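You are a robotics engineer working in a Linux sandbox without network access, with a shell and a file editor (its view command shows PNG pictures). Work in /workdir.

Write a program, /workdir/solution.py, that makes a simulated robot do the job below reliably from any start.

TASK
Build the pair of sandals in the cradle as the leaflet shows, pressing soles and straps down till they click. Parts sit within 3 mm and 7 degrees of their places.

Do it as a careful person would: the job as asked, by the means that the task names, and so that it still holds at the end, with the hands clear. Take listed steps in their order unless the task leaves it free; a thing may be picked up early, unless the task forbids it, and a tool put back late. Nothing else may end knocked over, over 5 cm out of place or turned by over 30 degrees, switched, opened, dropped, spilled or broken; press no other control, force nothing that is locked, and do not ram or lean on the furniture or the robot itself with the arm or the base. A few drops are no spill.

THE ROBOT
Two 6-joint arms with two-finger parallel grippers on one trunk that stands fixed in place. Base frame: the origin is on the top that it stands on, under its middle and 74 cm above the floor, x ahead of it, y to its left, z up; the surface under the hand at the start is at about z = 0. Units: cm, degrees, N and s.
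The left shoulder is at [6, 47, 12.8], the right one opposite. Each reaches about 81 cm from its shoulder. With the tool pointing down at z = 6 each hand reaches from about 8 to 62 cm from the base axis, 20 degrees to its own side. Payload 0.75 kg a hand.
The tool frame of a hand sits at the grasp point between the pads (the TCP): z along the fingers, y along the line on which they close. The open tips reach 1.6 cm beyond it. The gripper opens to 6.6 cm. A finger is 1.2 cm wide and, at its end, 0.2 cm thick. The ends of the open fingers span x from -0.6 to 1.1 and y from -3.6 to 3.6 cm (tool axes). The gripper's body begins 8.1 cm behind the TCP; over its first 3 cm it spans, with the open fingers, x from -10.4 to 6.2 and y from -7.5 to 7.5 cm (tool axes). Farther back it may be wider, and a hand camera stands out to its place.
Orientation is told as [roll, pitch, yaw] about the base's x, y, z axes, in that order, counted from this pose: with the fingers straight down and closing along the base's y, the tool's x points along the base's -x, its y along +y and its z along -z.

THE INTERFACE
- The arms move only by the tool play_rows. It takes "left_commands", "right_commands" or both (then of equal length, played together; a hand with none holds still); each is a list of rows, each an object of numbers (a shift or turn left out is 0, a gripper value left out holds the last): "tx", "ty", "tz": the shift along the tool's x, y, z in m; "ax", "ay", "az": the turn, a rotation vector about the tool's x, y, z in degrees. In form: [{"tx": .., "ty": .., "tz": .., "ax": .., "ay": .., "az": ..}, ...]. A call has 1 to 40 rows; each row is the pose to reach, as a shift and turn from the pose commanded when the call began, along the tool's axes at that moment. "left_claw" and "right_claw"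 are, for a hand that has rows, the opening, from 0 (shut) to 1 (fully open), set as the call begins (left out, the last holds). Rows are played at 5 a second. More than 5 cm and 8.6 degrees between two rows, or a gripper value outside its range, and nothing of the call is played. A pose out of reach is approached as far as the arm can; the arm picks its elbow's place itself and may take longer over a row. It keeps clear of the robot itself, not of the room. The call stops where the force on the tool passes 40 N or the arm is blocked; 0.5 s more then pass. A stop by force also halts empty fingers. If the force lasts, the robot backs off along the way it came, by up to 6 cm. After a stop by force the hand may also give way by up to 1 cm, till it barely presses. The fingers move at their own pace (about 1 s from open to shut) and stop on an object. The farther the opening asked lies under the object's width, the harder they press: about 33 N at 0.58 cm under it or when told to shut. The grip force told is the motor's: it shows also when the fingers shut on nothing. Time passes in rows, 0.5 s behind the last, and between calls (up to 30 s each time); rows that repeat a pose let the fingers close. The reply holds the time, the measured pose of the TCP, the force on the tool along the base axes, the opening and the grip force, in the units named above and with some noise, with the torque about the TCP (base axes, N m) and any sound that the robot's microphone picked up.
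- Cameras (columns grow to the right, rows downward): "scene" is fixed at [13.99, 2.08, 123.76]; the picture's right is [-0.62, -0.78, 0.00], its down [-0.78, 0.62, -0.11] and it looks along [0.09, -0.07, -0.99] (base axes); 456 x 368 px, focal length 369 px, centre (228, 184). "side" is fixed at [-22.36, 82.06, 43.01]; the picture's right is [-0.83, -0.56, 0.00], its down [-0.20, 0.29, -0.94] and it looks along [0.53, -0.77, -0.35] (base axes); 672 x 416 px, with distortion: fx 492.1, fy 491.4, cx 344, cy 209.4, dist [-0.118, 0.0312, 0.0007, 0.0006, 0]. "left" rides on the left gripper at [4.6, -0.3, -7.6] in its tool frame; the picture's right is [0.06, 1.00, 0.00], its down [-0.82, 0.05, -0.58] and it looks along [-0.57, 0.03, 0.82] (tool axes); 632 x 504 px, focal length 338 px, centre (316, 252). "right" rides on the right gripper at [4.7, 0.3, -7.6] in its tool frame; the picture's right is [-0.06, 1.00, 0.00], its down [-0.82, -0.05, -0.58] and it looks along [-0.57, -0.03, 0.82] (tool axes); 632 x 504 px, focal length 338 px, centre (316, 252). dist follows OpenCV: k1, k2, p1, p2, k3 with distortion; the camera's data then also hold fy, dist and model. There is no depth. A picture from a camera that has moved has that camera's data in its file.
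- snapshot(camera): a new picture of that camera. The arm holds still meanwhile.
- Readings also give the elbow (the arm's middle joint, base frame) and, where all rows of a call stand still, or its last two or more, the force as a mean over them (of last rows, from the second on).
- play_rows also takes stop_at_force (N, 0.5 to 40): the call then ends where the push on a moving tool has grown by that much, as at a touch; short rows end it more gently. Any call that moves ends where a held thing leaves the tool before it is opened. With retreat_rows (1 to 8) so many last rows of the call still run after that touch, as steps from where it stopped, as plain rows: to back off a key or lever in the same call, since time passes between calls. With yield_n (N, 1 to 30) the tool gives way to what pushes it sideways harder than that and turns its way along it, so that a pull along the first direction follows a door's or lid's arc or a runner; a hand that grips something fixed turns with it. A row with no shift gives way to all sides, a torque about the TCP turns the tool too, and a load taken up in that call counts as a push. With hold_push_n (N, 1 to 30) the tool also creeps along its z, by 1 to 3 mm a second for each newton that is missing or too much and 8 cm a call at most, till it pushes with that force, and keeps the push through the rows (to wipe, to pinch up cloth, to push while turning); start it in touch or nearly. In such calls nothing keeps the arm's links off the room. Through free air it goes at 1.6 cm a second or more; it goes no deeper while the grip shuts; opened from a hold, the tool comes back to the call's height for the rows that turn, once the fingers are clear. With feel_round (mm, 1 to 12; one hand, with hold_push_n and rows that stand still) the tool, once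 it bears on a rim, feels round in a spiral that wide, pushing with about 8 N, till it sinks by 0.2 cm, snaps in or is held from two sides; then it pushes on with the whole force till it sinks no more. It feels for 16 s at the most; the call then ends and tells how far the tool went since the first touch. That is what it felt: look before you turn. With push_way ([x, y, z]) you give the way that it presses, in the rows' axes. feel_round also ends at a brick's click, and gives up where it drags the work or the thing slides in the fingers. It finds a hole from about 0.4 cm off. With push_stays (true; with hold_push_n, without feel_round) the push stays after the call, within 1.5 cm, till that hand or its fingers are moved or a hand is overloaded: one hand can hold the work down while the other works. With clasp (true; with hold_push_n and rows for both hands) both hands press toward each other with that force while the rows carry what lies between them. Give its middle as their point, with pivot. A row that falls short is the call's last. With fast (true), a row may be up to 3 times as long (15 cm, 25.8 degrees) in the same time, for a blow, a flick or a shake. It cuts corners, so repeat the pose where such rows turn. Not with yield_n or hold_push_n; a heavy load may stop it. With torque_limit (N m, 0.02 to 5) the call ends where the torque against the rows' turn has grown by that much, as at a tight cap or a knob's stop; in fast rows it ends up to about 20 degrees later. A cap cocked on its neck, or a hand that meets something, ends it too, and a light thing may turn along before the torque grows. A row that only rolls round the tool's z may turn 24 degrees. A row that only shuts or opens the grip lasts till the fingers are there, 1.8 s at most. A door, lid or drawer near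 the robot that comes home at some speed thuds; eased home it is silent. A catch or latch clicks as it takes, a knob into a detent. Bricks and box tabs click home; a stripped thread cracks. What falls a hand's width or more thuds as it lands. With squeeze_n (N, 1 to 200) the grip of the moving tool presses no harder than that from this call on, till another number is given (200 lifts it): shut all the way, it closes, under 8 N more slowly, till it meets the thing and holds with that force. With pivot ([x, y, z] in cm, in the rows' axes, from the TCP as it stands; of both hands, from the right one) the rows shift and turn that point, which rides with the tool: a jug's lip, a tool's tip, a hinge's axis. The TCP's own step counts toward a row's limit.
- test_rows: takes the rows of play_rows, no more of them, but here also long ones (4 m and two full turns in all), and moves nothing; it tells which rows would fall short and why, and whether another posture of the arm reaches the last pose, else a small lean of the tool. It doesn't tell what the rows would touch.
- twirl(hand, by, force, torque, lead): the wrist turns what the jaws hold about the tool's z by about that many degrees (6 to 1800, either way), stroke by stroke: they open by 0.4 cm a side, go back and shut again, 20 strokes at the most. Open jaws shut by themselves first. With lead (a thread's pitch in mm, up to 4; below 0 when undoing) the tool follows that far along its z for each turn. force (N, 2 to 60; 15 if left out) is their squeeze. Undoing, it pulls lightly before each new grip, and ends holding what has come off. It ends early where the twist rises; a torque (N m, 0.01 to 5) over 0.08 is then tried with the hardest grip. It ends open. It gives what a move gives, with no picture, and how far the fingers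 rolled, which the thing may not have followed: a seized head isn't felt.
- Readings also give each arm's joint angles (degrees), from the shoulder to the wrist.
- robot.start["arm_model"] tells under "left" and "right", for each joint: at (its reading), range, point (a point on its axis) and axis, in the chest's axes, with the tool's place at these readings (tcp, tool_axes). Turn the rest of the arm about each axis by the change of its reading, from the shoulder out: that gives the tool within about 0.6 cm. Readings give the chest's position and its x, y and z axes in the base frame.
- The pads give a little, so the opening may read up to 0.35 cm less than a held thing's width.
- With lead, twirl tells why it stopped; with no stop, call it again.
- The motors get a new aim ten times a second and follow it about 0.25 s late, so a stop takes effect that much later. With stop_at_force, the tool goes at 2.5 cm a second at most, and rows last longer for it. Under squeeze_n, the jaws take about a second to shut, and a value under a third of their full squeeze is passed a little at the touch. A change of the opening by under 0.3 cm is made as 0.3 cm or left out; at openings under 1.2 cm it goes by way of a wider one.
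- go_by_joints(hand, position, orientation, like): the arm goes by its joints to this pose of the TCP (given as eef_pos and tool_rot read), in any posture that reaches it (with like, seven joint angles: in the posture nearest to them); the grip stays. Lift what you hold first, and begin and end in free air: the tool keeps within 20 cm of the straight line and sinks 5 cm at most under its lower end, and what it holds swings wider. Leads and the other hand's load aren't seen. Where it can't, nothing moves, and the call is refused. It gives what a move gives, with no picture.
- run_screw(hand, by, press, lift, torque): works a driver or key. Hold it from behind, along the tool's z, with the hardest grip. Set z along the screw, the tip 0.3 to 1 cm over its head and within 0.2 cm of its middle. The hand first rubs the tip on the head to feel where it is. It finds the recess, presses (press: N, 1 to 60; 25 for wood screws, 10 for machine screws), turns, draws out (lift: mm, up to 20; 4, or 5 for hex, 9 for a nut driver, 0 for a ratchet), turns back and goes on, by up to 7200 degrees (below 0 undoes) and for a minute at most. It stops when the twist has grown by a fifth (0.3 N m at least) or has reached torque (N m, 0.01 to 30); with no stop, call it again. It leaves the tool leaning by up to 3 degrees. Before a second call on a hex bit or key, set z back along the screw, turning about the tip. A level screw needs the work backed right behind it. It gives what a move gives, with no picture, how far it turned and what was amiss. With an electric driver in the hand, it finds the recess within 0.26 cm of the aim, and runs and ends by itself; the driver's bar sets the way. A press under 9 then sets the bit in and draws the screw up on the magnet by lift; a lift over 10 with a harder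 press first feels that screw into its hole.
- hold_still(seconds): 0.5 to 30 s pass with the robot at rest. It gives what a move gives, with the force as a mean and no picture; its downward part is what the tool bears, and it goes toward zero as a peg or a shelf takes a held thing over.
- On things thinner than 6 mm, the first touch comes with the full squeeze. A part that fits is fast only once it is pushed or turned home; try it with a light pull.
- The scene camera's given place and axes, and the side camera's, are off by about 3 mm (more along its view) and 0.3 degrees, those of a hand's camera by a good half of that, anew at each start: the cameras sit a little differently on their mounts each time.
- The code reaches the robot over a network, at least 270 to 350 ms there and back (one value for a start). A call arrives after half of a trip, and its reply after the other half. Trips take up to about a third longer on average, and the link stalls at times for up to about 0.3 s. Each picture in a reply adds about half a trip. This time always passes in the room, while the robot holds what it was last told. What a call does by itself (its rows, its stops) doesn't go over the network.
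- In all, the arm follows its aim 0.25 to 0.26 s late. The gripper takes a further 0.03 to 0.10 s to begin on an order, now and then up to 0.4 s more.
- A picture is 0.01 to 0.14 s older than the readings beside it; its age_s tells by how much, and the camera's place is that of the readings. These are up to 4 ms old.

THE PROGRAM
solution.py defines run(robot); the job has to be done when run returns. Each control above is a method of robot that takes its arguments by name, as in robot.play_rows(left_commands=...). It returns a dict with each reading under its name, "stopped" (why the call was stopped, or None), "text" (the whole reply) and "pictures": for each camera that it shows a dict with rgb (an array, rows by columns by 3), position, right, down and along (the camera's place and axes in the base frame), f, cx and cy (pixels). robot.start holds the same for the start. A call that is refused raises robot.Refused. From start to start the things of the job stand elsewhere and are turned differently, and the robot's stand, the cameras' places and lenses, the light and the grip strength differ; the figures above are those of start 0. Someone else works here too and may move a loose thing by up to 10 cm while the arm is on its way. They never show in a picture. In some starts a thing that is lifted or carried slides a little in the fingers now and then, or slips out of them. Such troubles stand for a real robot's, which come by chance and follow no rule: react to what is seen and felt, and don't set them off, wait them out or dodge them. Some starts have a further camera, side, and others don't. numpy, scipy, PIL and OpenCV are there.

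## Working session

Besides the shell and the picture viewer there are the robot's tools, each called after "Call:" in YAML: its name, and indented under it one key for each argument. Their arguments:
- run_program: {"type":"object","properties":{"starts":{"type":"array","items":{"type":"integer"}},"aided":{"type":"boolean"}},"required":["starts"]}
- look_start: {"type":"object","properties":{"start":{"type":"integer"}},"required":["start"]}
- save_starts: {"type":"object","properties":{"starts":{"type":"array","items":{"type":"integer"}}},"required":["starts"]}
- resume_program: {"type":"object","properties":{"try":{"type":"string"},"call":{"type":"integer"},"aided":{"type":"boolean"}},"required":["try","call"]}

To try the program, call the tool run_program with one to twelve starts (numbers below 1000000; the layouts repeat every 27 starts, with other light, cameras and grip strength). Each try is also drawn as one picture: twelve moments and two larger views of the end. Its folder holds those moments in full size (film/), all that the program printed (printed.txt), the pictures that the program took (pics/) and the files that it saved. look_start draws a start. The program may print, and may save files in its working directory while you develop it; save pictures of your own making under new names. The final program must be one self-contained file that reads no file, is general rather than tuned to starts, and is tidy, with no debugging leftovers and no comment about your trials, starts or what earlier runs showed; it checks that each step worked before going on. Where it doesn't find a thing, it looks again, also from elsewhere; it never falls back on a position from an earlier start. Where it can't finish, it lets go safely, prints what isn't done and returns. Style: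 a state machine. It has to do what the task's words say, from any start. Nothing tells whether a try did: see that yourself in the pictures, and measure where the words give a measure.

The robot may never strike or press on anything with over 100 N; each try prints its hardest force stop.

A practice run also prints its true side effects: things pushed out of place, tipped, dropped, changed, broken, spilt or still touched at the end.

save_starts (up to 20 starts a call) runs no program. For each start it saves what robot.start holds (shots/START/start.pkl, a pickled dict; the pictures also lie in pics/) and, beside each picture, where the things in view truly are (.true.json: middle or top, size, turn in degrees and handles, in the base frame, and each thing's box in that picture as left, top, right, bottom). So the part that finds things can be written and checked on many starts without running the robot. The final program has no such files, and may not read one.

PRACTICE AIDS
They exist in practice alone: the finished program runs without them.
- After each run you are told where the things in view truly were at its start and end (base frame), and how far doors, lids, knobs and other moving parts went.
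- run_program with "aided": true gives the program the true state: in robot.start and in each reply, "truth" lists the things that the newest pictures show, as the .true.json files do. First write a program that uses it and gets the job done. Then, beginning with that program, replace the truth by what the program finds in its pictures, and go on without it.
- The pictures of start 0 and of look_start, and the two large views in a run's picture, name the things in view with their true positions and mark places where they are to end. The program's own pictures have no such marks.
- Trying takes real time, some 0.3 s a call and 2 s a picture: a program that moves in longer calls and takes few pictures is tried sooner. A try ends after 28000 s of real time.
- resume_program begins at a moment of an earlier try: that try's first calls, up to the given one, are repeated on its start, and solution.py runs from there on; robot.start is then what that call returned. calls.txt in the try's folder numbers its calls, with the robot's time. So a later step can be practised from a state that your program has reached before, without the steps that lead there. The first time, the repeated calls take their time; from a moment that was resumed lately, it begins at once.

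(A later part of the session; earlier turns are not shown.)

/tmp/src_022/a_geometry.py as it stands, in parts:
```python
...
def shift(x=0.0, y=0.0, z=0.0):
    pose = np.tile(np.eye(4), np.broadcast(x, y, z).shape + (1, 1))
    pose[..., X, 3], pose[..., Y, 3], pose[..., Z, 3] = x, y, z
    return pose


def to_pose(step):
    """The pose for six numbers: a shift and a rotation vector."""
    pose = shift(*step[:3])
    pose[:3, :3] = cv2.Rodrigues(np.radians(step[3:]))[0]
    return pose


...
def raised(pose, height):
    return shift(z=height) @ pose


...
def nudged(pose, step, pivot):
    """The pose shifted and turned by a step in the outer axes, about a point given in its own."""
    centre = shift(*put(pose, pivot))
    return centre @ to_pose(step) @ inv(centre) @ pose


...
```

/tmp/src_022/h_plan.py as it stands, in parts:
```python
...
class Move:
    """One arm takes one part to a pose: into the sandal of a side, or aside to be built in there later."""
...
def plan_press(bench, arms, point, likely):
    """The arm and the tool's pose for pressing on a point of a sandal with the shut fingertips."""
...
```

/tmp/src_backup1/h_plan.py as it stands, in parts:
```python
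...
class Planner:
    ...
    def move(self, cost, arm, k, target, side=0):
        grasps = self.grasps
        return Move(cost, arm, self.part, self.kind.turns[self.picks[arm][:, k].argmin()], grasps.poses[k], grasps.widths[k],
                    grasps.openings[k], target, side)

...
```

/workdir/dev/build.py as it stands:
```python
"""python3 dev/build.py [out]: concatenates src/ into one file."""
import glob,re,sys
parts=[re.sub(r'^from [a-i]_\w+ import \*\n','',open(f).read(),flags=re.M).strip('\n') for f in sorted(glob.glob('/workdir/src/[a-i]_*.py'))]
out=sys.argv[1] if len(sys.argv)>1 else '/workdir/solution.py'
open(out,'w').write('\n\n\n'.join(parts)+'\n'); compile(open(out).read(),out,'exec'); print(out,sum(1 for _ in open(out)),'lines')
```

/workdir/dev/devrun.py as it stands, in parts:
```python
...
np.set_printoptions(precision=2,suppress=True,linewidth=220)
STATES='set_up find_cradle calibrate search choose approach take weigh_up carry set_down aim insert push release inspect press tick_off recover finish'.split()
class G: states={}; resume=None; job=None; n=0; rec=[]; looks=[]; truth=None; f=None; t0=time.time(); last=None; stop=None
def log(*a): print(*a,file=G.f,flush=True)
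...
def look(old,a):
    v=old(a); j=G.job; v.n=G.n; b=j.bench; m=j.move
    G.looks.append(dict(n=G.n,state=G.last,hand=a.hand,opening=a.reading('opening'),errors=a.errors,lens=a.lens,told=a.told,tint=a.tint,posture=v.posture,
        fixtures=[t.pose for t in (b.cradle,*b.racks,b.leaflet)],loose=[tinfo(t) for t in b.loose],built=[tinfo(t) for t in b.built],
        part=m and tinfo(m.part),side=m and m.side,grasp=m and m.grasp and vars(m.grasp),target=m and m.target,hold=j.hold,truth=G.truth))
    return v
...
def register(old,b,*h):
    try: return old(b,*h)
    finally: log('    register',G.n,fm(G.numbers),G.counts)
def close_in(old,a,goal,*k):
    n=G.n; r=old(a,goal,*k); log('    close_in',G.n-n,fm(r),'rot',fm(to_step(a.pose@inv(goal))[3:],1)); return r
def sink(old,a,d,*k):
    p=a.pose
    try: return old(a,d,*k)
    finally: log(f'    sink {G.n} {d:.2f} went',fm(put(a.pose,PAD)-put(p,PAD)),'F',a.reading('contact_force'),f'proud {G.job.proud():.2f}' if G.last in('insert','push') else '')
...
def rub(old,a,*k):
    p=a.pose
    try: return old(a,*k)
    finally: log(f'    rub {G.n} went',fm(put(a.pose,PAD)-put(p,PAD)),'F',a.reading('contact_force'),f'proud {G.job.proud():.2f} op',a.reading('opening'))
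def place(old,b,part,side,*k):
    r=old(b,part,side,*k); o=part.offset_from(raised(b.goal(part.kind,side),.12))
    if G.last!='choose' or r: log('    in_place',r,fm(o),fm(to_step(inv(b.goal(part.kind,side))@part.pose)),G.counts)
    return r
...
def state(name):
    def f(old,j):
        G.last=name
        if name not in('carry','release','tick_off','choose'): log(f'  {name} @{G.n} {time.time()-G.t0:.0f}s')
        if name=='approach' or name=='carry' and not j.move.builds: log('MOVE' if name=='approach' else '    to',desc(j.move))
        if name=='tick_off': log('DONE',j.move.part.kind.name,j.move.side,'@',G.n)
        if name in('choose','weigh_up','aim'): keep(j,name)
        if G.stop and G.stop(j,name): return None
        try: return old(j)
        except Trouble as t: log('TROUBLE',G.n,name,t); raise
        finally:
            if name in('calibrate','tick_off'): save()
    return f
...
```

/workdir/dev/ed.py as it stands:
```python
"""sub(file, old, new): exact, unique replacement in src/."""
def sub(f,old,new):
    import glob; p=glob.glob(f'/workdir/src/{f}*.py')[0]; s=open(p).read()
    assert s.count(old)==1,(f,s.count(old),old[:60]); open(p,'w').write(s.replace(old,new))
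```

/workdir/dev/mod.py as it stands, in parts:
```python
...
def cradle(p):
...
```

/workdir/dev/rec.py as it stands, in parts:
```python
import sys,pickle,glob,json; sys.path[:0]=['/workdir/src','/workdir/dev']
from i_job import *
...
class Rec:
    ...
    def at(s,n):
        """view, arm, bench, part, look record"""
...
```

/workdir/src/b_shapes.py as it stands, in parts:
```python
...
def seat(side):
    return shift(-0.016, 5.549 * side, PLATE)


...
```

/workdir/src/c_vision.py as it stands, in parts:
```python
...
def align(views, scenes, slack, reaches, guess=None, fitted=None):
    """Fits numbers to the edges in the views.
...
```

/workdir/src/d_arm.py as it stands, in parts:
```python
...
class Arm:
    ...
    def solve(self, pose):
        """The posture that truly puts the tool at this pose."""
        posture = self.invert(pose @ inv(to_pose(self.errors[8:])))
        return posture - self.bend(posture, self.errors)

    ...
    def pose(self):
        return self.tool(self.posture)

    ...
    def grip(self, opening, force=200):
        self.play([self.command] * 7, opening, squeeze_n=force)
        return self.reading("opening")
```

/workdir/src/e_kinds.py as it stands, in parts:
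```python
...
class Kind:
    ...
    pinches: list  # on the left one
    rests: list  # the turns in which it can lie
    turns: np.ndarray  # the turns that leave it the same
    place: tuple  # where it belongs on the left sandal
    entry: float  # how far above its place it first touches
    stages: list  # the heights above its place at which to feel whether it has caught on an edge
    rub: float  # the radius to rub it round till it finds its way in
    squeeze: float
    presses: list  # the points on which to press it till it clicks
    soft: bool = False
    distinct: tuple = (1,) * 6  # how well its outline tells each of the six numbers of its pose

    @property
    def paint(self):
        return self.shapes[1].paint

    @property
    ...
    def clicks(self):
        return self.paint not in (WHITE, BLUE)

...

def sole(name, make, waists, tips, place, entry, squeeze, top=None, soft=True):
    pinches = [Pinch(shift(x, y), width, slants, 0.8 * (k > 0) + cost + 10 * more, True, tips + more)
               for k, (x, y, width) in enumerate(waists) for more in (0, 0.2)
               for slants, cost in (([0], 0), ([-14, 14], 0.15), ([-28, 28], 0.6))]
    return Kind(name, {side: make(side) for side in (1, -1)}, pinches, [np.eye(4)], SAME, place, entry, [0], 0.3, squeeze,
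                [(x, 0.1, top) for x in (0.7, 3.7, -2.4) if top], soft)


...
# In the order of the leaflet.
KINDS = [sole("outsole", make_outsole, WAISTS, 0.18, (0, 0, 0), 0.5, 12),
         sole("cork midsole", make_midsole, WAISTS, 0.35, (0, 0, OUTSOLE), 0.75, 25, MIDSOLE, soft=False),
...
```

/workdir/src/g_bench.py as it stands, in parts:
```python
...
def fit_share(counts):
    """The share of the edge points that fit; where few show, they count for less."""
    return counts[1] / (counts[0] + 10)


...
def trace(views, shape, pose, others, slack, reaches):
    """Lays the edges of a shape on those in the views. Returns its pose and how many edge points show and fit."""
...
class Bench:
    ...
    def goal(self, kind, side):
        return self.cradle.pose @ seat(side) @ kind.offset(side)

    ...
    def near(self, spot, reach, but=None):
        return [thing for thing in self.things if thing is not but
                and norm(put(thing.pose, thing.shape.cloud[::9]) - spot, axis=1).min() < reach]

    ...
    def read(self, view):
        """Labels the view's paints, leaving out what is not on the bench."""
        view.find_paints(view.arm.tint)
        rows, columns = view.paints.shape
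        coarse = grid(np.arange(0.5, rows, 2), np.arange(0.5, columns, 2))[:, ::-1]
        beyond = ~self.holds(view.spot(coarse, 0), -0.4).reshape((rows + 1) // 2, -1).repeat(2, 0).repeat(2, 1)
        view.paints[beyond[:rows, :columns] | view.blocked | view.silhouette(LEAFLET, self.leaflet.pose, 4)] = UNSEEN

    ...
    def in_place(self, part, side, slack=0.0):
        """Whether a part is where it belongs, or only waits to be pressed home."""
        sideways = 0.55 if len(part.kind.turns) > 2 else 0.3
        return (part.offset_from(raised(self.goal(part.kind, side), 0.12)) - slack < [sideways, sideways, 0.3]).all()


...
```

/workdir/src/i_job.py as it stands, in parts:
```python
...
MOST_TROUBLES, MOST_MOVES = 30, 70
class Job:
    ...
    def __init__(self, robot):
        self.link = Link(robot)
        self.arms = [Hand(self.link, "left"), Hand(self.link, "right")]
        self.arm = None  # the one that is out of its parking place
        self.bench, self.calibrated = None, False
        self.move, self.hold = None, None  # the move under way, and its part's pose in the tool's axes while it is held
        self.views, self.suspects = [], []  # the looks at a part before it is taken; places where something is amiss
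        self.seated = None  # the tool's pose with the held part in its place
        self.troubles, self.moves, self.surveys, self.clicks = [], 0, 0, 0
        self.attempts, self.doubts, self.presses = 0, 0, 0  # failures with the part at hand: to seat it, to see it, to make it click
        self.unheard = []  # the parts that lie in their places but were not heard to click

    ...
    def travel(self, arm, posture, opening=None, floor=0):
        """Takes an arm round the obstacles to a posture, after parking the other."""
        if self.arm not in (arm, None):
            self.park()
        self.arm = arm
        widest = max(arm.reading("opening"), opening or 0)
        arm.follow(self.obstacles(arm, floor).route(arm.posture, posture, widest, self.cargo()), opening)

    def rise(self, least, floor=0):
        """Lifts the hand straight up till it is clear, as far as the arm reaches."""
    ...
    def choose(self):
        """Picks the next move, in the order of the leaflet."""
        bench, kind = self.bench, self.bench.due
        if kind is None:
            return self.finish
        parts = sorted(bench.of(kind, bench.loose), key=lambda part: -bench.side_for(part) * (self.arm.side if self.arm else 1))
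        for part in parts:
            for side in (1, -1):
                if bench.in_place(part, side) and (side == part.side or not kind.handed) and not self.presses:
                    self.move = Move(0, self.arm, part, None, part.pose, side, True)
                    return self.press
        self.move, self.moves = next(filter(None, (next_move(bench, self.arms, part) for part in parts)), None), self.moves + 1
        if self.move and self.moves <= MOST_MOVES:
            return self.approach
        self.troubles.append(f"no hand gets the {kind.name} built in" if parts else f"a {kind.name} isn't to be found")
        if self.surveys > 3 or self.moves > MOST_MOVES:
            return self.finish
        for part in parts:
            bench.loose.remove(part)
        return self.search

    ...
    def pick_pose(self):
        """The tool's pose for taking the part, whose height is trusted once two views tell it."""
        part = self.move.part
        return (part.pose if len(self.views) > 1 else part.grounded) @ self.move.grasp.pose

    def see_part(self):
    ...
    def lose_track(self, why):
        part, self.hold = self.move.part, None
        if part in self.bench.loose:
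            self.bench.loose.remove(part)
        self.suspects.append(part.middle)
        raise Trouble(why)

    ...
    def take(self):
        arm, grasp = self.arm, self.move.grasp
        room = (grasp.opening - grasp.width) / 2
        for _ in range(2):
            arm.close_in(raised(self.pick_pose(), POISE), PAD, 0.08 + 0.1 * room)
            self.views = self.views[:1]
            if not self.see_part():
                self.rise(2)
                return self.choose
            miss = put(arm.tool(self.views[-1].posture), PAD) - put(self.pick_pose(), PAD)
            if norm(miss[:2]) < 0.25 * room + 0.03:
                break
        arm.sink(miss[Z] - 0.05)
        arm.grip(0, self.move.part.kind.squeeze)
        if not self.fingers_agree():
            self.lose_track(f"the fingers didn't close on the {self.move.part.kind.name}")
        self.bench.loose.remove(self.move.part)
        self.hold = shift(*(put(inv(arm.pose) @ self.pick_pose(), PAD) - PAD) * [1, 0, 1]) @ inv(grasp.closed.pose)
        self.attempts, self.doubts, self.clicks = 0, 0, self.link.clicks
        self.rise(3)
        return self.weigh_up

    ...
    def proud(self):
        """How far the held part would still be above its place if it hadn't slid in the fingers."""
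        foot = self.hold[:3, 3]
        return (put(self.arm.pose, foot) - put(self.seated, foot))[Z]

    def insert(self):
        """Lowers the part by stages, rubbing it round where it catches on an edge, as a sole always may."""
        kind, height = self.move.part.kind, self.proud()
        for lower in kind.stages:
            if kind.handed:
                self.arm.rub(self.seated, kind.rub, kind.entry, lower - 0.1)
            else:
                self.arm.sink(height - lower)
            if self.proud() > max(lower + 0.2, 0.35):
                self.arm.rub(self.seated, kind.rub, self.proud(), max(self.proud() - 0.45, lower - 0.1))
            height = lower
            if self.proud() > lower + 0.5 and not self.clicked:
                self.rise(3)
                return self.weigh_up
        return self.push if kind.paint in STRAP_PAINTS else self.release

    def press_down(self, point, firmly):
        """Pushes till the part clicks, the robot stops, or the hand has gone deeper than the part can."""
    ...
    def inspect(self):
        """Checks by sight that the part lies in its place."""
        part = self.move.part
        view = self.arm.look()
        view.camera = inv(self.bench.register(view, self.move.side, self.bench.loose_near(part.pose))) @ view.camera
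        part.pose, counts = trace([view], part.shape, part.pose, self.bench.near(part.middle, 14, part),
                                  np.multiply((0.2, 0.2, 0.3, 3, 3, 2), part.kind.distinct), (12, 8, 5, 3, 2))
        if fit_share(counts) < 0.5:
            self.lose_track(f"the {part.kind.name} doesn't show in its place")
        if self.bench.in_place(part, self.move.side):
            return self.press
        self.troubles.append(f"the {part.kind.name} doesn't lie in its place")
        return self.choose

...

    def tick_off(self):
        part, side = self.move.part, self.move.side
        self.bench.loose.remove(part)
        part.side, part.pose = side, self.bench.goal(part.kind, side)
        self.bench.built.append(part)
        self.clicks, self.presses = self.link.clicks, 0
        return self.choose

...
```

```bash
cd /workdir; cat > /tmp/e.py <<'E'
import sys; sys.path.insert(0,'/workdir/dev')
from ed import sub
sub('i_','''            if self.proud() > max(lower + 0.2, 0.35):
                self.arm.rub(self.seated, kind.rub, self.proud(), max(self.proud() - 0.45, lower - 0.1))
            height = lower
''','''            height = lower
            if self.proud() > max(lower + 0.2, 0.35):
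                height = max(self.proud() - 0.45, lower - 0.1)
                self.arm.rub(self.seated, kind.rub, self.proud(), height)
''')
sub('e_k','''[(x, 0.1, top) for x in (0.7, 3.7, -2.4) if top]''','''[(x, 0.1, top) for x in (0.7, 3.7, -2.4)]''')
sub('e_k','top=None, soft','top, soft')
sub('e_k','(0, 0, 0), 0.5, 12)','(0, 0, 0), 0.5, 12, OUTSOLE)')
sub('e_k','# the points on which to press it till it clicks','# the points on which to press it home')
sub('i_','''        self.unheard = []''','''        self.tamped = False  # whether the part at hand has been tamped since it was let go
        self.unheard = []''')
sub('i_','''and not self.presses:
                    self.move = Move(0, self.arm, part, None, part.pose, side, True)
                    return self.press''','''and not (self.presses or self.tamped):
                    self.move = Move(0, self.arm, part, None, part.pose, side, True)
                    return self.press if kind.clicks else self.tamp''')
sub('i_','self.attempts, self.doubts, self.clicks = 0, 0, self.link.clicks','self.attempts, self.doubts, self.tamped, self.clicks = 0, 0, False, self.link.clicks')
sub('i_','self.clicks, self.presses = self.link.clicks, 0','self.clicks, self.presses, self.tamped = self.link.clicks, 0, False')
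s=open('/workdir/src/i_job.py').read()
a=s.index('        part.pose, counts = trace([view], part.shape'); b=s.index('    def tick_off')
s=s[:a]+'''        part.pose, counts = trace([view], part.shape, self.bench.goal(part.kind, side), self.bench.near(part.middle, 14, part),
                                  np.multiply((0.2, 0.2, 0.3, 3, 3, 2), part.kind.distinct), (12, 8, 5, 3, 2))
        if fit_share(counts) > 0.55 and self.bench.in_place(part, side):
            return self.press if part.kind.clicks else self.tick_off
        if not (part.kind.clicks or self.tamped):
            return self.tamp
        if fit_share(counts) <= 0.55:
            self.lose_track(f"the {part.kind.name} doesn't show in its place")
        self.troubles.append(f"the {part.kind.name} doesn't lie in its place")
        return self.choose

    def touch_down(self, x, y, z):
        """Lowers the shut fingertips to just over a point of the part that lies in its place. Returns the tool's pose."""
        point = self.bench.goal(self.move.part.kind, self.move.side) @ shift(x, y * self.move.side, z + 0.15)
        arm, tool = plan_press(self.bench, self.arms, point, self.arm)
        self.travel(arm, arm.solve(raised(tool, HOVER)), 0)
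        arm.sink(0.7 + arm.close_in(raised(tool, 0.7), TIP, 0.15)[Z])
        return tool

    def tamp(self):
        """Rubs a part that has no catch down into its place with the fingertips."""
        self.tamped = True
        tool = self.touch_down(*self.move.part.kind.presses[0])
        self.arm.rub(tool, 0.6, -0.1, -0.6)
        self.rise(4)
        self.arm.grip(6.6)
        return self.inspect

    def press(self):
        """Presses a part that lies in its place till it clicks."""
        kind = self.move.part.kind
        for firmly, point in itertools.product((False, True), kind.presses):
            if not self.clicked:
                self.touch_down(*point)
                self.press_down(TIP, firmly)
                self.rise(2)
        if not self.clicked:
            self.presses += 1
            if self.presses < 3:
                self.lose_track(f"the {kind.name} doesn't click")
            self.unheard.append(self.move.part)
        return self.tick_off

'''+s[b:]
open('/workdir/src/i_job.py','w').write(s)
sub('i_','''        part = self.move.part
        view = self.arm.look()
        view.camera = inv(self.bench.register(view, self.move.side, self''','''        part, side, view = self.move.part, self.move.side, self.arm.look()
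        view.camera = inv(self.bench.register(view, side, self''')
sub('i_','return self.push if kind.paint in STRAP_PAINTS','return self.push if kind.paint in STRAP_PAINTS')
sub('i_','''f"a {kind.name} isn't to be found"''','''f"no loose {kind.name} is to be found"''')
E
python3 /tmp/e.py; sed -i "s/inspect press tick_off/inspect tamp press review reseat tick_off/" dev/devrun.py
cat > /tmp/c.py <<'E'
import sys; sys.path.insert(0,'/workdir/dev')
from rec import *
def lift(B,view,side,hiding):
    M=B.register(view,side,hiding); own=[p for p in B.built if p.side==side]; other=[p for p in B.built if p.side!=side]
    back=inv(view.camera); S=B.cradle.pose@seat(side); pivot=view.camera[:3,3]+14*view.camera[:3,Z]
    def scenes(n):
        G=nudged(np.eye(4),n[:6],pivot)@M
        return [[*((p.shape,back@G@S@to_pose(n[6:])@inv(S)@p.pose) for p in own),(CRADLE,back@G@B.cradle.pose),*((p.shape,back@G@p.pose) for p in other),*((p.shape,back@p.pose) for p in hiding)]]
    n,c=align([view],scenes,[.15,.15,.1,.25,.25,.5,.15,.15,.2,1,1,1],(7,5,3,2,2),fitted=len(own)+1)
    return put(to_pose(n[6:]),[[-8,0,0],[8,0,0]])[:,2],n[6:],c[0]
for run in('022_start4','022_start1'):
  R=Rec(run); ns=list(R.looks); prev=None
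  for n,m in zip(ns,ns[1:]):
    L=R.looks[n]
    if L['state']=='aim' and (R.looks[m]['state']!='aim' or n>1690) and L['part'][0]>0 and not 776<n<1040:
        v,a,B,part,L=R.at(n); part.pose=a.tool(v.posture)@L['hold']
        for side in ((L['side'],) if n<1690 else(1,-1)): print(n,part.kind.name[:8],side,*lift(B,v,side,[part]))
E
python3 /tmp/c.py
```

```text
350 cork mid 1 [0. 0.] [0. 0. 0. 0. 0. 0.] [72 71]
427 cork mid -1 [0. 0.] [0. 0. 0. 0. 0. 0.] [36 33]
509 heel cus -1 [0.01 0.15] [-0.   -0.08  0.08 -0.95 -0.48  0.2 ] [332 291]
620 heel cus 1 [-0.1   0.02] [ 0.07 -0.06 -0.04 -0.4  -0.41 -0.14] [291 269]
651 footbed 1 [-0.01  0.12] [ 0.   -0.05  0.05 -0.17 -0.44 -0.19] [310 273]
743 footbed -1 [-0.3  -0.07] [-0.01 -0.1  -0.19  0.41 -0.82  1.05] [230 173]
1082 toe stra -1 [0.12 0.05] [-0.05 -0.05  0.09 -0.02  0.28 -0.27] [200 190]
1167 toe stra 1 [0.19 0.05] [-0.13  0.09  0.12 -0.07  0.5   0.19] [200 185]
1280 middle s 1 [0.05 0.02] [-0.09  0.05  0.04 -0.13  0.09  0.04] [672 622]
1358 middle s -1 [ 0.1  -0.01] [0.03 0.05 0.04 0.26 0.38 0.02] [675 583]
1378 middle s -1 [0.09 0.01] [0.02 0.05 0.05 0.06 0.29 0.03] [676 594]
1382 middle s -1 [0.06 0.  ] [0.03 0.05 0.03 0.07 0.2  0.02] [705 652]
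1447 middle s -1 [0.13 0.02] [-0.02  0.02  0.08 -0.19  0.42  0.29] [653 554]
1551 ankle st -1 [0.06 0.07] [-0.11  0.02  0.06 -0.06 -0.05  0.51] [505 446]
1602 ankle st 1 [0.07 0.06] [-0.11  0.11  0.07 -0.11  0.01 -0.22] [386 351]
1665 heel str -1 [0.16 0.04] [-0.11  0.02  0.1   0.21  0.46 -0.67] [1226  989]
1694 heel str 1 [0.02 0.1 ] [ 0.15  0.11  0.06  0.32 -0.3  -0.12] [509 460]
1694 heel str -1 [ 0.3  -0.04] [-0.07 -0.11  0.13  0.19  1.24 -0.51] [541 365]
1698 heel str 1 [0.03 0.11] [ 0.15  0.12  0.07  0.29 -0.29 -0.05] [486 431]
1698 heel str -1 [0.46 0.01] [-0.02 -0.07  0.23 -0.37  1.63 -0.66] [373 300]
1714 heel str 1 [0.02 0.1 ] [ 0.13  0.11  0.06  0.13 -0.28 -0.14] [492 426]
1714 heel str -1 [ 0.4  -0.04] [-0.02 -0.09  0.18 -0.26  1.58 -0.61] [399 312]
1730 heel str 1 [0.02 0.1 ] [ 0.14  0.11  0.06  0.21 -0.27 -0.07] [487 422]
1730 heel str -1 [ 0.45 -0.01] [-0.02 -0.08  0.22 -0.3   1.64 -0.68] [377 302]
160 cork mid 1 [0. 0.] [0. 0. 0. 0. 0. 0.] [58 57]
224 cork mid -1 [0. 0.] [0. 0. 0. 0. 0. 0.] [35 35]
267 heel cus -1 [-0.02  0.09] [ 0.07  0.06  0.04 -0.17 -0.39  0.03] [314 268]
333 heel cus 1 [0.07 0.11] [ 0.05  0.04  0.09 -0.29 -0.14  0.11] [335 286]
395 footbed 1 [0.06 0.09] [-0.06 -0.03  0.08 -0.78 -0.13 -0.7 ] [304 268]
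467 footbed -1 [0.01 0.11] [ 0.03  0.01  0.06 -0.15 -0.37  0.33] [311 270]
548 toe stra -1 [0.14 0.06] [-0.03 -0.01  0.1   0.29  0.27  0.09] [205 183]
595 toe stra 1 [0.18 0.04] [-0.03  0.    0.11  0.24  0.5  -0.26] [143 123]
615 toe stra 1 [0.12 0.04] [-0.04  0.03  0.08  0.1   0.3  -0.46] [197 175]
702 middle s -1 [0.1  0.06] [-0.03 -0.01  0.08  0.12  0.16 -0.11] [377 342]
```

```bash
cd /workdir; cat > /tmp/e.py <<'E'
import sys; sys.path.insert(0,'/workdir/dev')
from ed import sub
sub('b_','5.549 * side, PLATE)','5.549 * side, PLATE + 0.06)')
sub('b_','= 1.17, 0.88, 1.4, 0.7, 1.62','= 1.17, 0.88, 1.4, 0.72, 1.62')
sub('e_k','SOLE_TOP - 0.87), 0.87','SOLE_TOP - 0.9), 0.9')
sub('i_','''            except Trouble as trouble:
                self.troubles.append(str(trouble))
                if len''','''            except MISHAPS as trouble:
                self.troubles.append(str(trouble))
                if len''')
sub('i_','''MOST_TROUBLES, MOST_MOVES = 30, 70
''','''MOST_TROUBLES, MOST_MOVES = 30, 70
MISHAPS = Trouble, ValueError, IndexError, StopIteration, cv2.error  # all but the first come of pictures that show too little
''')
E
python3 /tmp/e.py; python3 - <<'E'
s=open('/workdir/dev/devrun.py').read()
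s=s.replace("        except Trouble as t: log('TROUBLE',G.n,name,t); raise\n","        except Trouble as t: log('TROUBLE',G.n,name,t); raise\n        except Exception: log('TROUBLE',G.n,name,'EXC'); log(traceback.format_exc()); raise\n")
s=s.replace("f'proud {G.job.proud():.2f} op'","f'proud {G.job.proud() if G.job.hold is not None else 9:.2f} op'")
open('/workdir/dev/devrun.py','w').write(s)
E
cd dev; python3 regr.py confirm 022_start1 022_start4;  python3 regr.py held 022_start1 | tail -8; cd ..; python3 dev/build.py /tmp/sol.py; python3 -m pyflakes /tmp/sol.py 2>&1 | head
```

```text
022_start1 487 approach toe strap True 0.52 moved [0.25 2.01] d=[-0.46 -0.15 -0.37] tilt 90.0/90
022_start1 54 [0.78 0.86 0.95] 5s
022_start4 374 approach cork midsole True 0.95 moved [0.1  1.13] d=[0.89 0.49 0.32] tilt 0.0/0
022_start4 1530 approach ankle strap True 0.59 moved [0.25 0.18] d=[ 0.52  0.68 -0.17] tilt 90.0/90
022_start4 54 [0.76 0.84 0.95] 5s
022_start1 254 weigh_up heel cushion vs old [0.1  2.07] d=[-0.56 -0.12  0.01] tilt 1.7/1
022_start1 257 aim heel cushion vs old [0.1  2.24] d=[-0.36  0.06 -0.21] tilt 2.5/1
022_start1 287 weigh_up heel cushion vs old [0.08 4.88] d=[-0.2  -0.25 -0.07] tilt 4.3/0
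022_start1 504 weigh_up toe strap vs old [0.04 2.27] d=[-0.45  0.02  0.12] tilt 87.5/90
022_start1 592 weigh_up toe strap vs old [0.01 0.28] d=[-0.33 -0.06 -0.15] tilt 97.2/90
022_start1 59 [0.   0.   0.03] 6s
/tmp/sol.py 2247 lines
python3.13: No module named pyflakes
```

Call:
run_program:
  starts: [3,18]
  aided: true

```text
start 3: the program ran to its end; ended at 1312 s after 690 calls; force stops 0; side effects: none; picture: runs/023_start3/film.png
truly, at the start (base frame, cm): left outsole middle [22.2, 12.9, 0.8], turned 5.0 degrees; heel cushion middle [20.2, 49.0, 0.8], turned -8.0 degrees; right outsole middle [46.1, -6.4, 0.8], turned -89.0 degrees; heel cushion middle [41.6, -58.5, 0.8], turned 58.0 degrees; left cork midsole middle [28.7, 22.8, 0.9], turned -4.0 degrees; left footbed middle [30.7, 34.6, 0.4], turned 0.0 degrees; heel strap middle [42.9, 33.4, 1.6], turned -173.0 degrees; ankle strap middle [26.1, 32.0, 1.4], turned -90.0 degrees; middle strap middle [40.1, 12.8, 2.4], turned 170.0 degrees; toe strap middle [55.0, 28.4, 0.8], turned -42.0 degrees; right cork midsole middle [28.4, -22.4, 0.9], turned 5.0 degrees; right footbed middle [29.6, -38.6, 0.4], turned 7.0 degrees; heel strap middle [56.8, -30.2, 0.9], turned -84.0 degrees; ankle strap middle [38.4, -51.3, 0.8], turned 131.0 degrees; middle strap middle [50.5, -45.3, 2.4], turned 11.0 degrees; toe strap middle [22.3, -43.4, 1.2], turned -118.0 degrees
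truly, at the end (base frame, cm): left outsole middle [32.3, 2.6, 2.0], turned 0.0 degrees; heel cushion middle [26.0, 2.6, 3.4], turned -146.0 degrees; right outsole middle [32.3, -8.5, 2.0], turned 0.0 degrees; heel cushion middle [26.0, -8.5, 3.4], turned -47.0 degrees; left cork midsole middle [32.3, 2.6, 3.0], turned 0.0 degrees; left footbed middle [32.3, 2.6, 3.9], turned 0.0 degrees; heel strap middle [26.4, 2.7, 5.1], turned 0.0 degrees; ankle strap middle [31.6, 2.8, 5.4], turned 179.0 degrees; middle strap middle [34.5, 2.7, 4.9], turned 0.0 degrees; toe strap middle [37.4, 2.4, 4.5], turned -180.0 degrees; right cork midsole middle [32.3, -8.5, 3.0], turned 0.0 degrees; right footbed middle [32.3, -8.5, 3.9], turned 0.0 degrees; heel strap middle [26.4, -8.6, 5.1], turned 0.0 degrees; ankle strap middle [31.6, -8.7, 5.4], turned 180.0 degrees; middle strap middle [34.5, -8.7, 4.9], turned 180.0 degrees; toe strap middle [37.4, -8.4, 4.5], turned -180.0 degrees
Both sandals are built.
calls 690 moves 21 troubles 1 826s

start 18: the program ran to its end; ended at 1419 s after 753 calls; force stops 0; side effects: none; picture: runs/023_start18/film.png
truly, at the start (base frame, cm): left outsole middle [23.8, 19.5, 0.8], turned -120.0 degrees; heel cushion middle [40.9, 47.9, 0.8], turned 22.0 degrees; right outsole middle [30.5, -20.4, 0.8], turned 8.0 degrees; heel cushion middle [8.0, -17.1, 0.8], turned -42.0 degrees; left cork midsole middle [47.4, -4.4, 0.9], turned 90.0 degrees; left footbed middle [20.2, 35.5, 0.4], turned -4.0 degrees; heel strap middle [30.5, 35.3, 1.0], turned -102.0 degrees; ankle strap middle [37.5, 23.7, 0.8], turned -9.0 degrees; middle strap middle [36.0, 42.2, 0.8], turned 144.0 degrees; toe strap middle [54.3,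 21.4, 0.8], turned 169.0 degrees; right cork midsole middle [30.3, -30.5, 0.9], turned -2.0 degrees; right footbed middle [32.3, -40.0, 0.4], turned 3.0 degrees; heel strap middle [37.9, -48.3, 0.9], turned -173.0 degrees; ankle strap middle [11.8, -2.4, 0.8], turned 179.0 degrees; middle strap middle [65.3, -41.2, 0.8], turned -88.0 degrees; toe strap middle [54.7, -34.7, 0.8], turned 30.0 degrees
truly, at the end (base frame, cm): left outsole middle [32.2, 2.6, 2.0], turned 0.0 degrees; heel cushion middle [25.9, 2.6, 3.4], turned -21.0 degrees; right outsole middle [32.3, -8.6, 2.0], turned 0.0 degrees; heel cushion middle [26.0, -8.7, 3.4], turned -101.0 degrees; left cork midsole middle [32.2, 2.6, 3.0], turned 0.0 degrees; left footbed middle [32.2, 2.6, 3.9], turned 0.0 degrees; heel strap middle [26.3, 2.7, 5.1], turned 1.0 degrees; ankle strap middle [31.5, 2.8, 5.4], turned 180.0 degrees; middle strap middle [34.4, 2.8, 4.9], turned 180.0 degrees; toe strap middle [37.3, 2.5, 4.5], turned 179.0 degrees; right cork midsole middle [32.3, -8.6, 3.0], turned 1.0 degrees; right footbed middle [32.3, -8.6, 3.9], turned 1.0 degrees; heel strap middle [26.4, -8.8, 5.1], turned 1.0 degrees; ankle strap middle [31.6, -8.8, 5.4], turned -179.0 degrees; middle strap middle [34.5, -8.7, 4.9], turned -180.0 degrees; toe strap middle [37.4, -8.4, 4.5], turned -179.0 degrees
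Both sandals are built.
calls 753 moves 21 troubles 1 902s
```

```bash
cd /workdir; ls; wc -l src/*.py; python3 dev/sm.py 023
```

```text
dev
pics
runs
shots
solution.py
src
start0
tab.py
    86 src/a_geometry.py
   289 src/b_shapes.py
   222 src/c_vision.py
   212 src/d_arm.py
   202 src/e_kinds.py
   127 src/e_room.py
   151 src/f_sight.py
   352 src/g_bench.py
   165 src/h_plan.py
   433 src/i_job.py
  2239 total
== 023_start18
outsole -1       @143 +143 go(r c2.0 w5.0 b0) !!103 take outsole isn't where it was go(r c2.0 w5.0 b0) ins3 rub-0.04 OFF[0.06 0.07 0.34] rub9.00 
outsole 1        @171 +28 go(l c2.0 w5.0 b0) ins6 rub-0.02 
cork midsole 1   @212 +41 go(r c3.4 w5.0 b14) ins3 rub0.07 snap F23
cork midsole -1  @247 +35 go(r c2.0 w5.0 b0) ins3 rub0.15 snap F22
heel cushion -1  @284 +37 go(r c12.5 w2.3 b0) ins15 
heel cushion 1   @319 +35 go(l c12.5 w2.3 b-0) ins9 rub0.31 
footbed 1        @375 +56 aside:hee(l c0.7 w4.3 b-8) go(l c2.4 w4.9 b-14) ins6 rub0.16 snap F31
footbed -1       @408 +33 go(r c2.0 w4.9 b0) ins3 rub0.06 snap F20
toe strap -1     @460 +52 aside:toe(r c4.5 w0.3 b75) go(r c2.0 w5.5 b48) ins6 snap F20
toe strap 1      @513 +53 aside:toe(l c4.5 w0.3 b102) go(l c2.0 w5.5 b48) ins3 snap F18
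middle strap 1   @550 +37 go(l c3.0 w5.3 b48) ins6 snap F27
middle strap -1  @603 +53 aside:mid(r c4.2 w5.3 b105) go(r c2.7 w5.3 b48) ins6 snap F26
ankle strap -1   @637 +34 go(r c4.7 w4.6 b61) ins6 snap F13
ankle strap 1    @684 +47 go(l c3.5 w4.6 b68) ins18 snap F24
heel strap 1     @709 +25 go(l c0.4 w4.3 b-8) ins3 snap F16
heel strap -1    @751 +42 go(r c0.5 w4.3 b-8) ins15 snap F19
== 023_start3
outsole -1       @116 +116 go(r c11.6 w5.0 b-14) ins3 rub0.02 
outsole 1        @137 +21 go(l c2.3 w5.0 b0) ins3 rub0.05 
cork midsole 1   @165 +28 go(l c2.3 w5.0 b0) ins3 rub0.09 snap F7
cork midsole -1  @199 +34 go(r c2.0 w5.0 b0) ins3 rub0.13 snap F14
heel cushion -1  @222 +23 go(r c13.1 w2.3 b-29) ins3 
heel cushion 1   @249 +27 go(l c13.1 w2.3 b21) ins6 
footbed 1        @306 +57 aside:ank(l c1.6 w4.6 b90) go(l c2.0 w4.9 b0) ins6 rub0.08 snap F27
footbed -1       @360 +54 aside:toe(r c2.0 w0.3 b120) go(r c2.0 w4.9 b0) ins3 rub0.07 snap F23
toe strap -1     @393 +33 go(r c2.0 w5.5 b48) ins3 snap F28
toe strap 1      @427 +34 go(l c4.8 w5.5 b54) ins3 rub0.57 rub0.27 snap F20
middle strap 1   @459 +32 go(l c2.3 w5.3 b0) ins3 snap F14
middle strap -1  @492 +33 go(r c2.3 w5.3 b-0) ins6 snap F26
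ankle strap -1   @561 +69 go(r c5.0 w4.6 b68) !!501 take ankle strap isn't where it was aside:ank(r c3.0 w0.3 b90) unseen go(r c0.4 w4.6 b54) ins3 snap F27
ankle strap 1    @594 +33 go(l c0.4 w4.6 b54) ins6 snap F26
heel strap 1     @636 +42 go(l c3.0 w4.3 b-8) ins15 snap F24
heel strap -1    @688 +52 aside:hee(r c2.4 w4.3 b-45) go(r c0.4 w4.3 b8) ins3 snap F21
```

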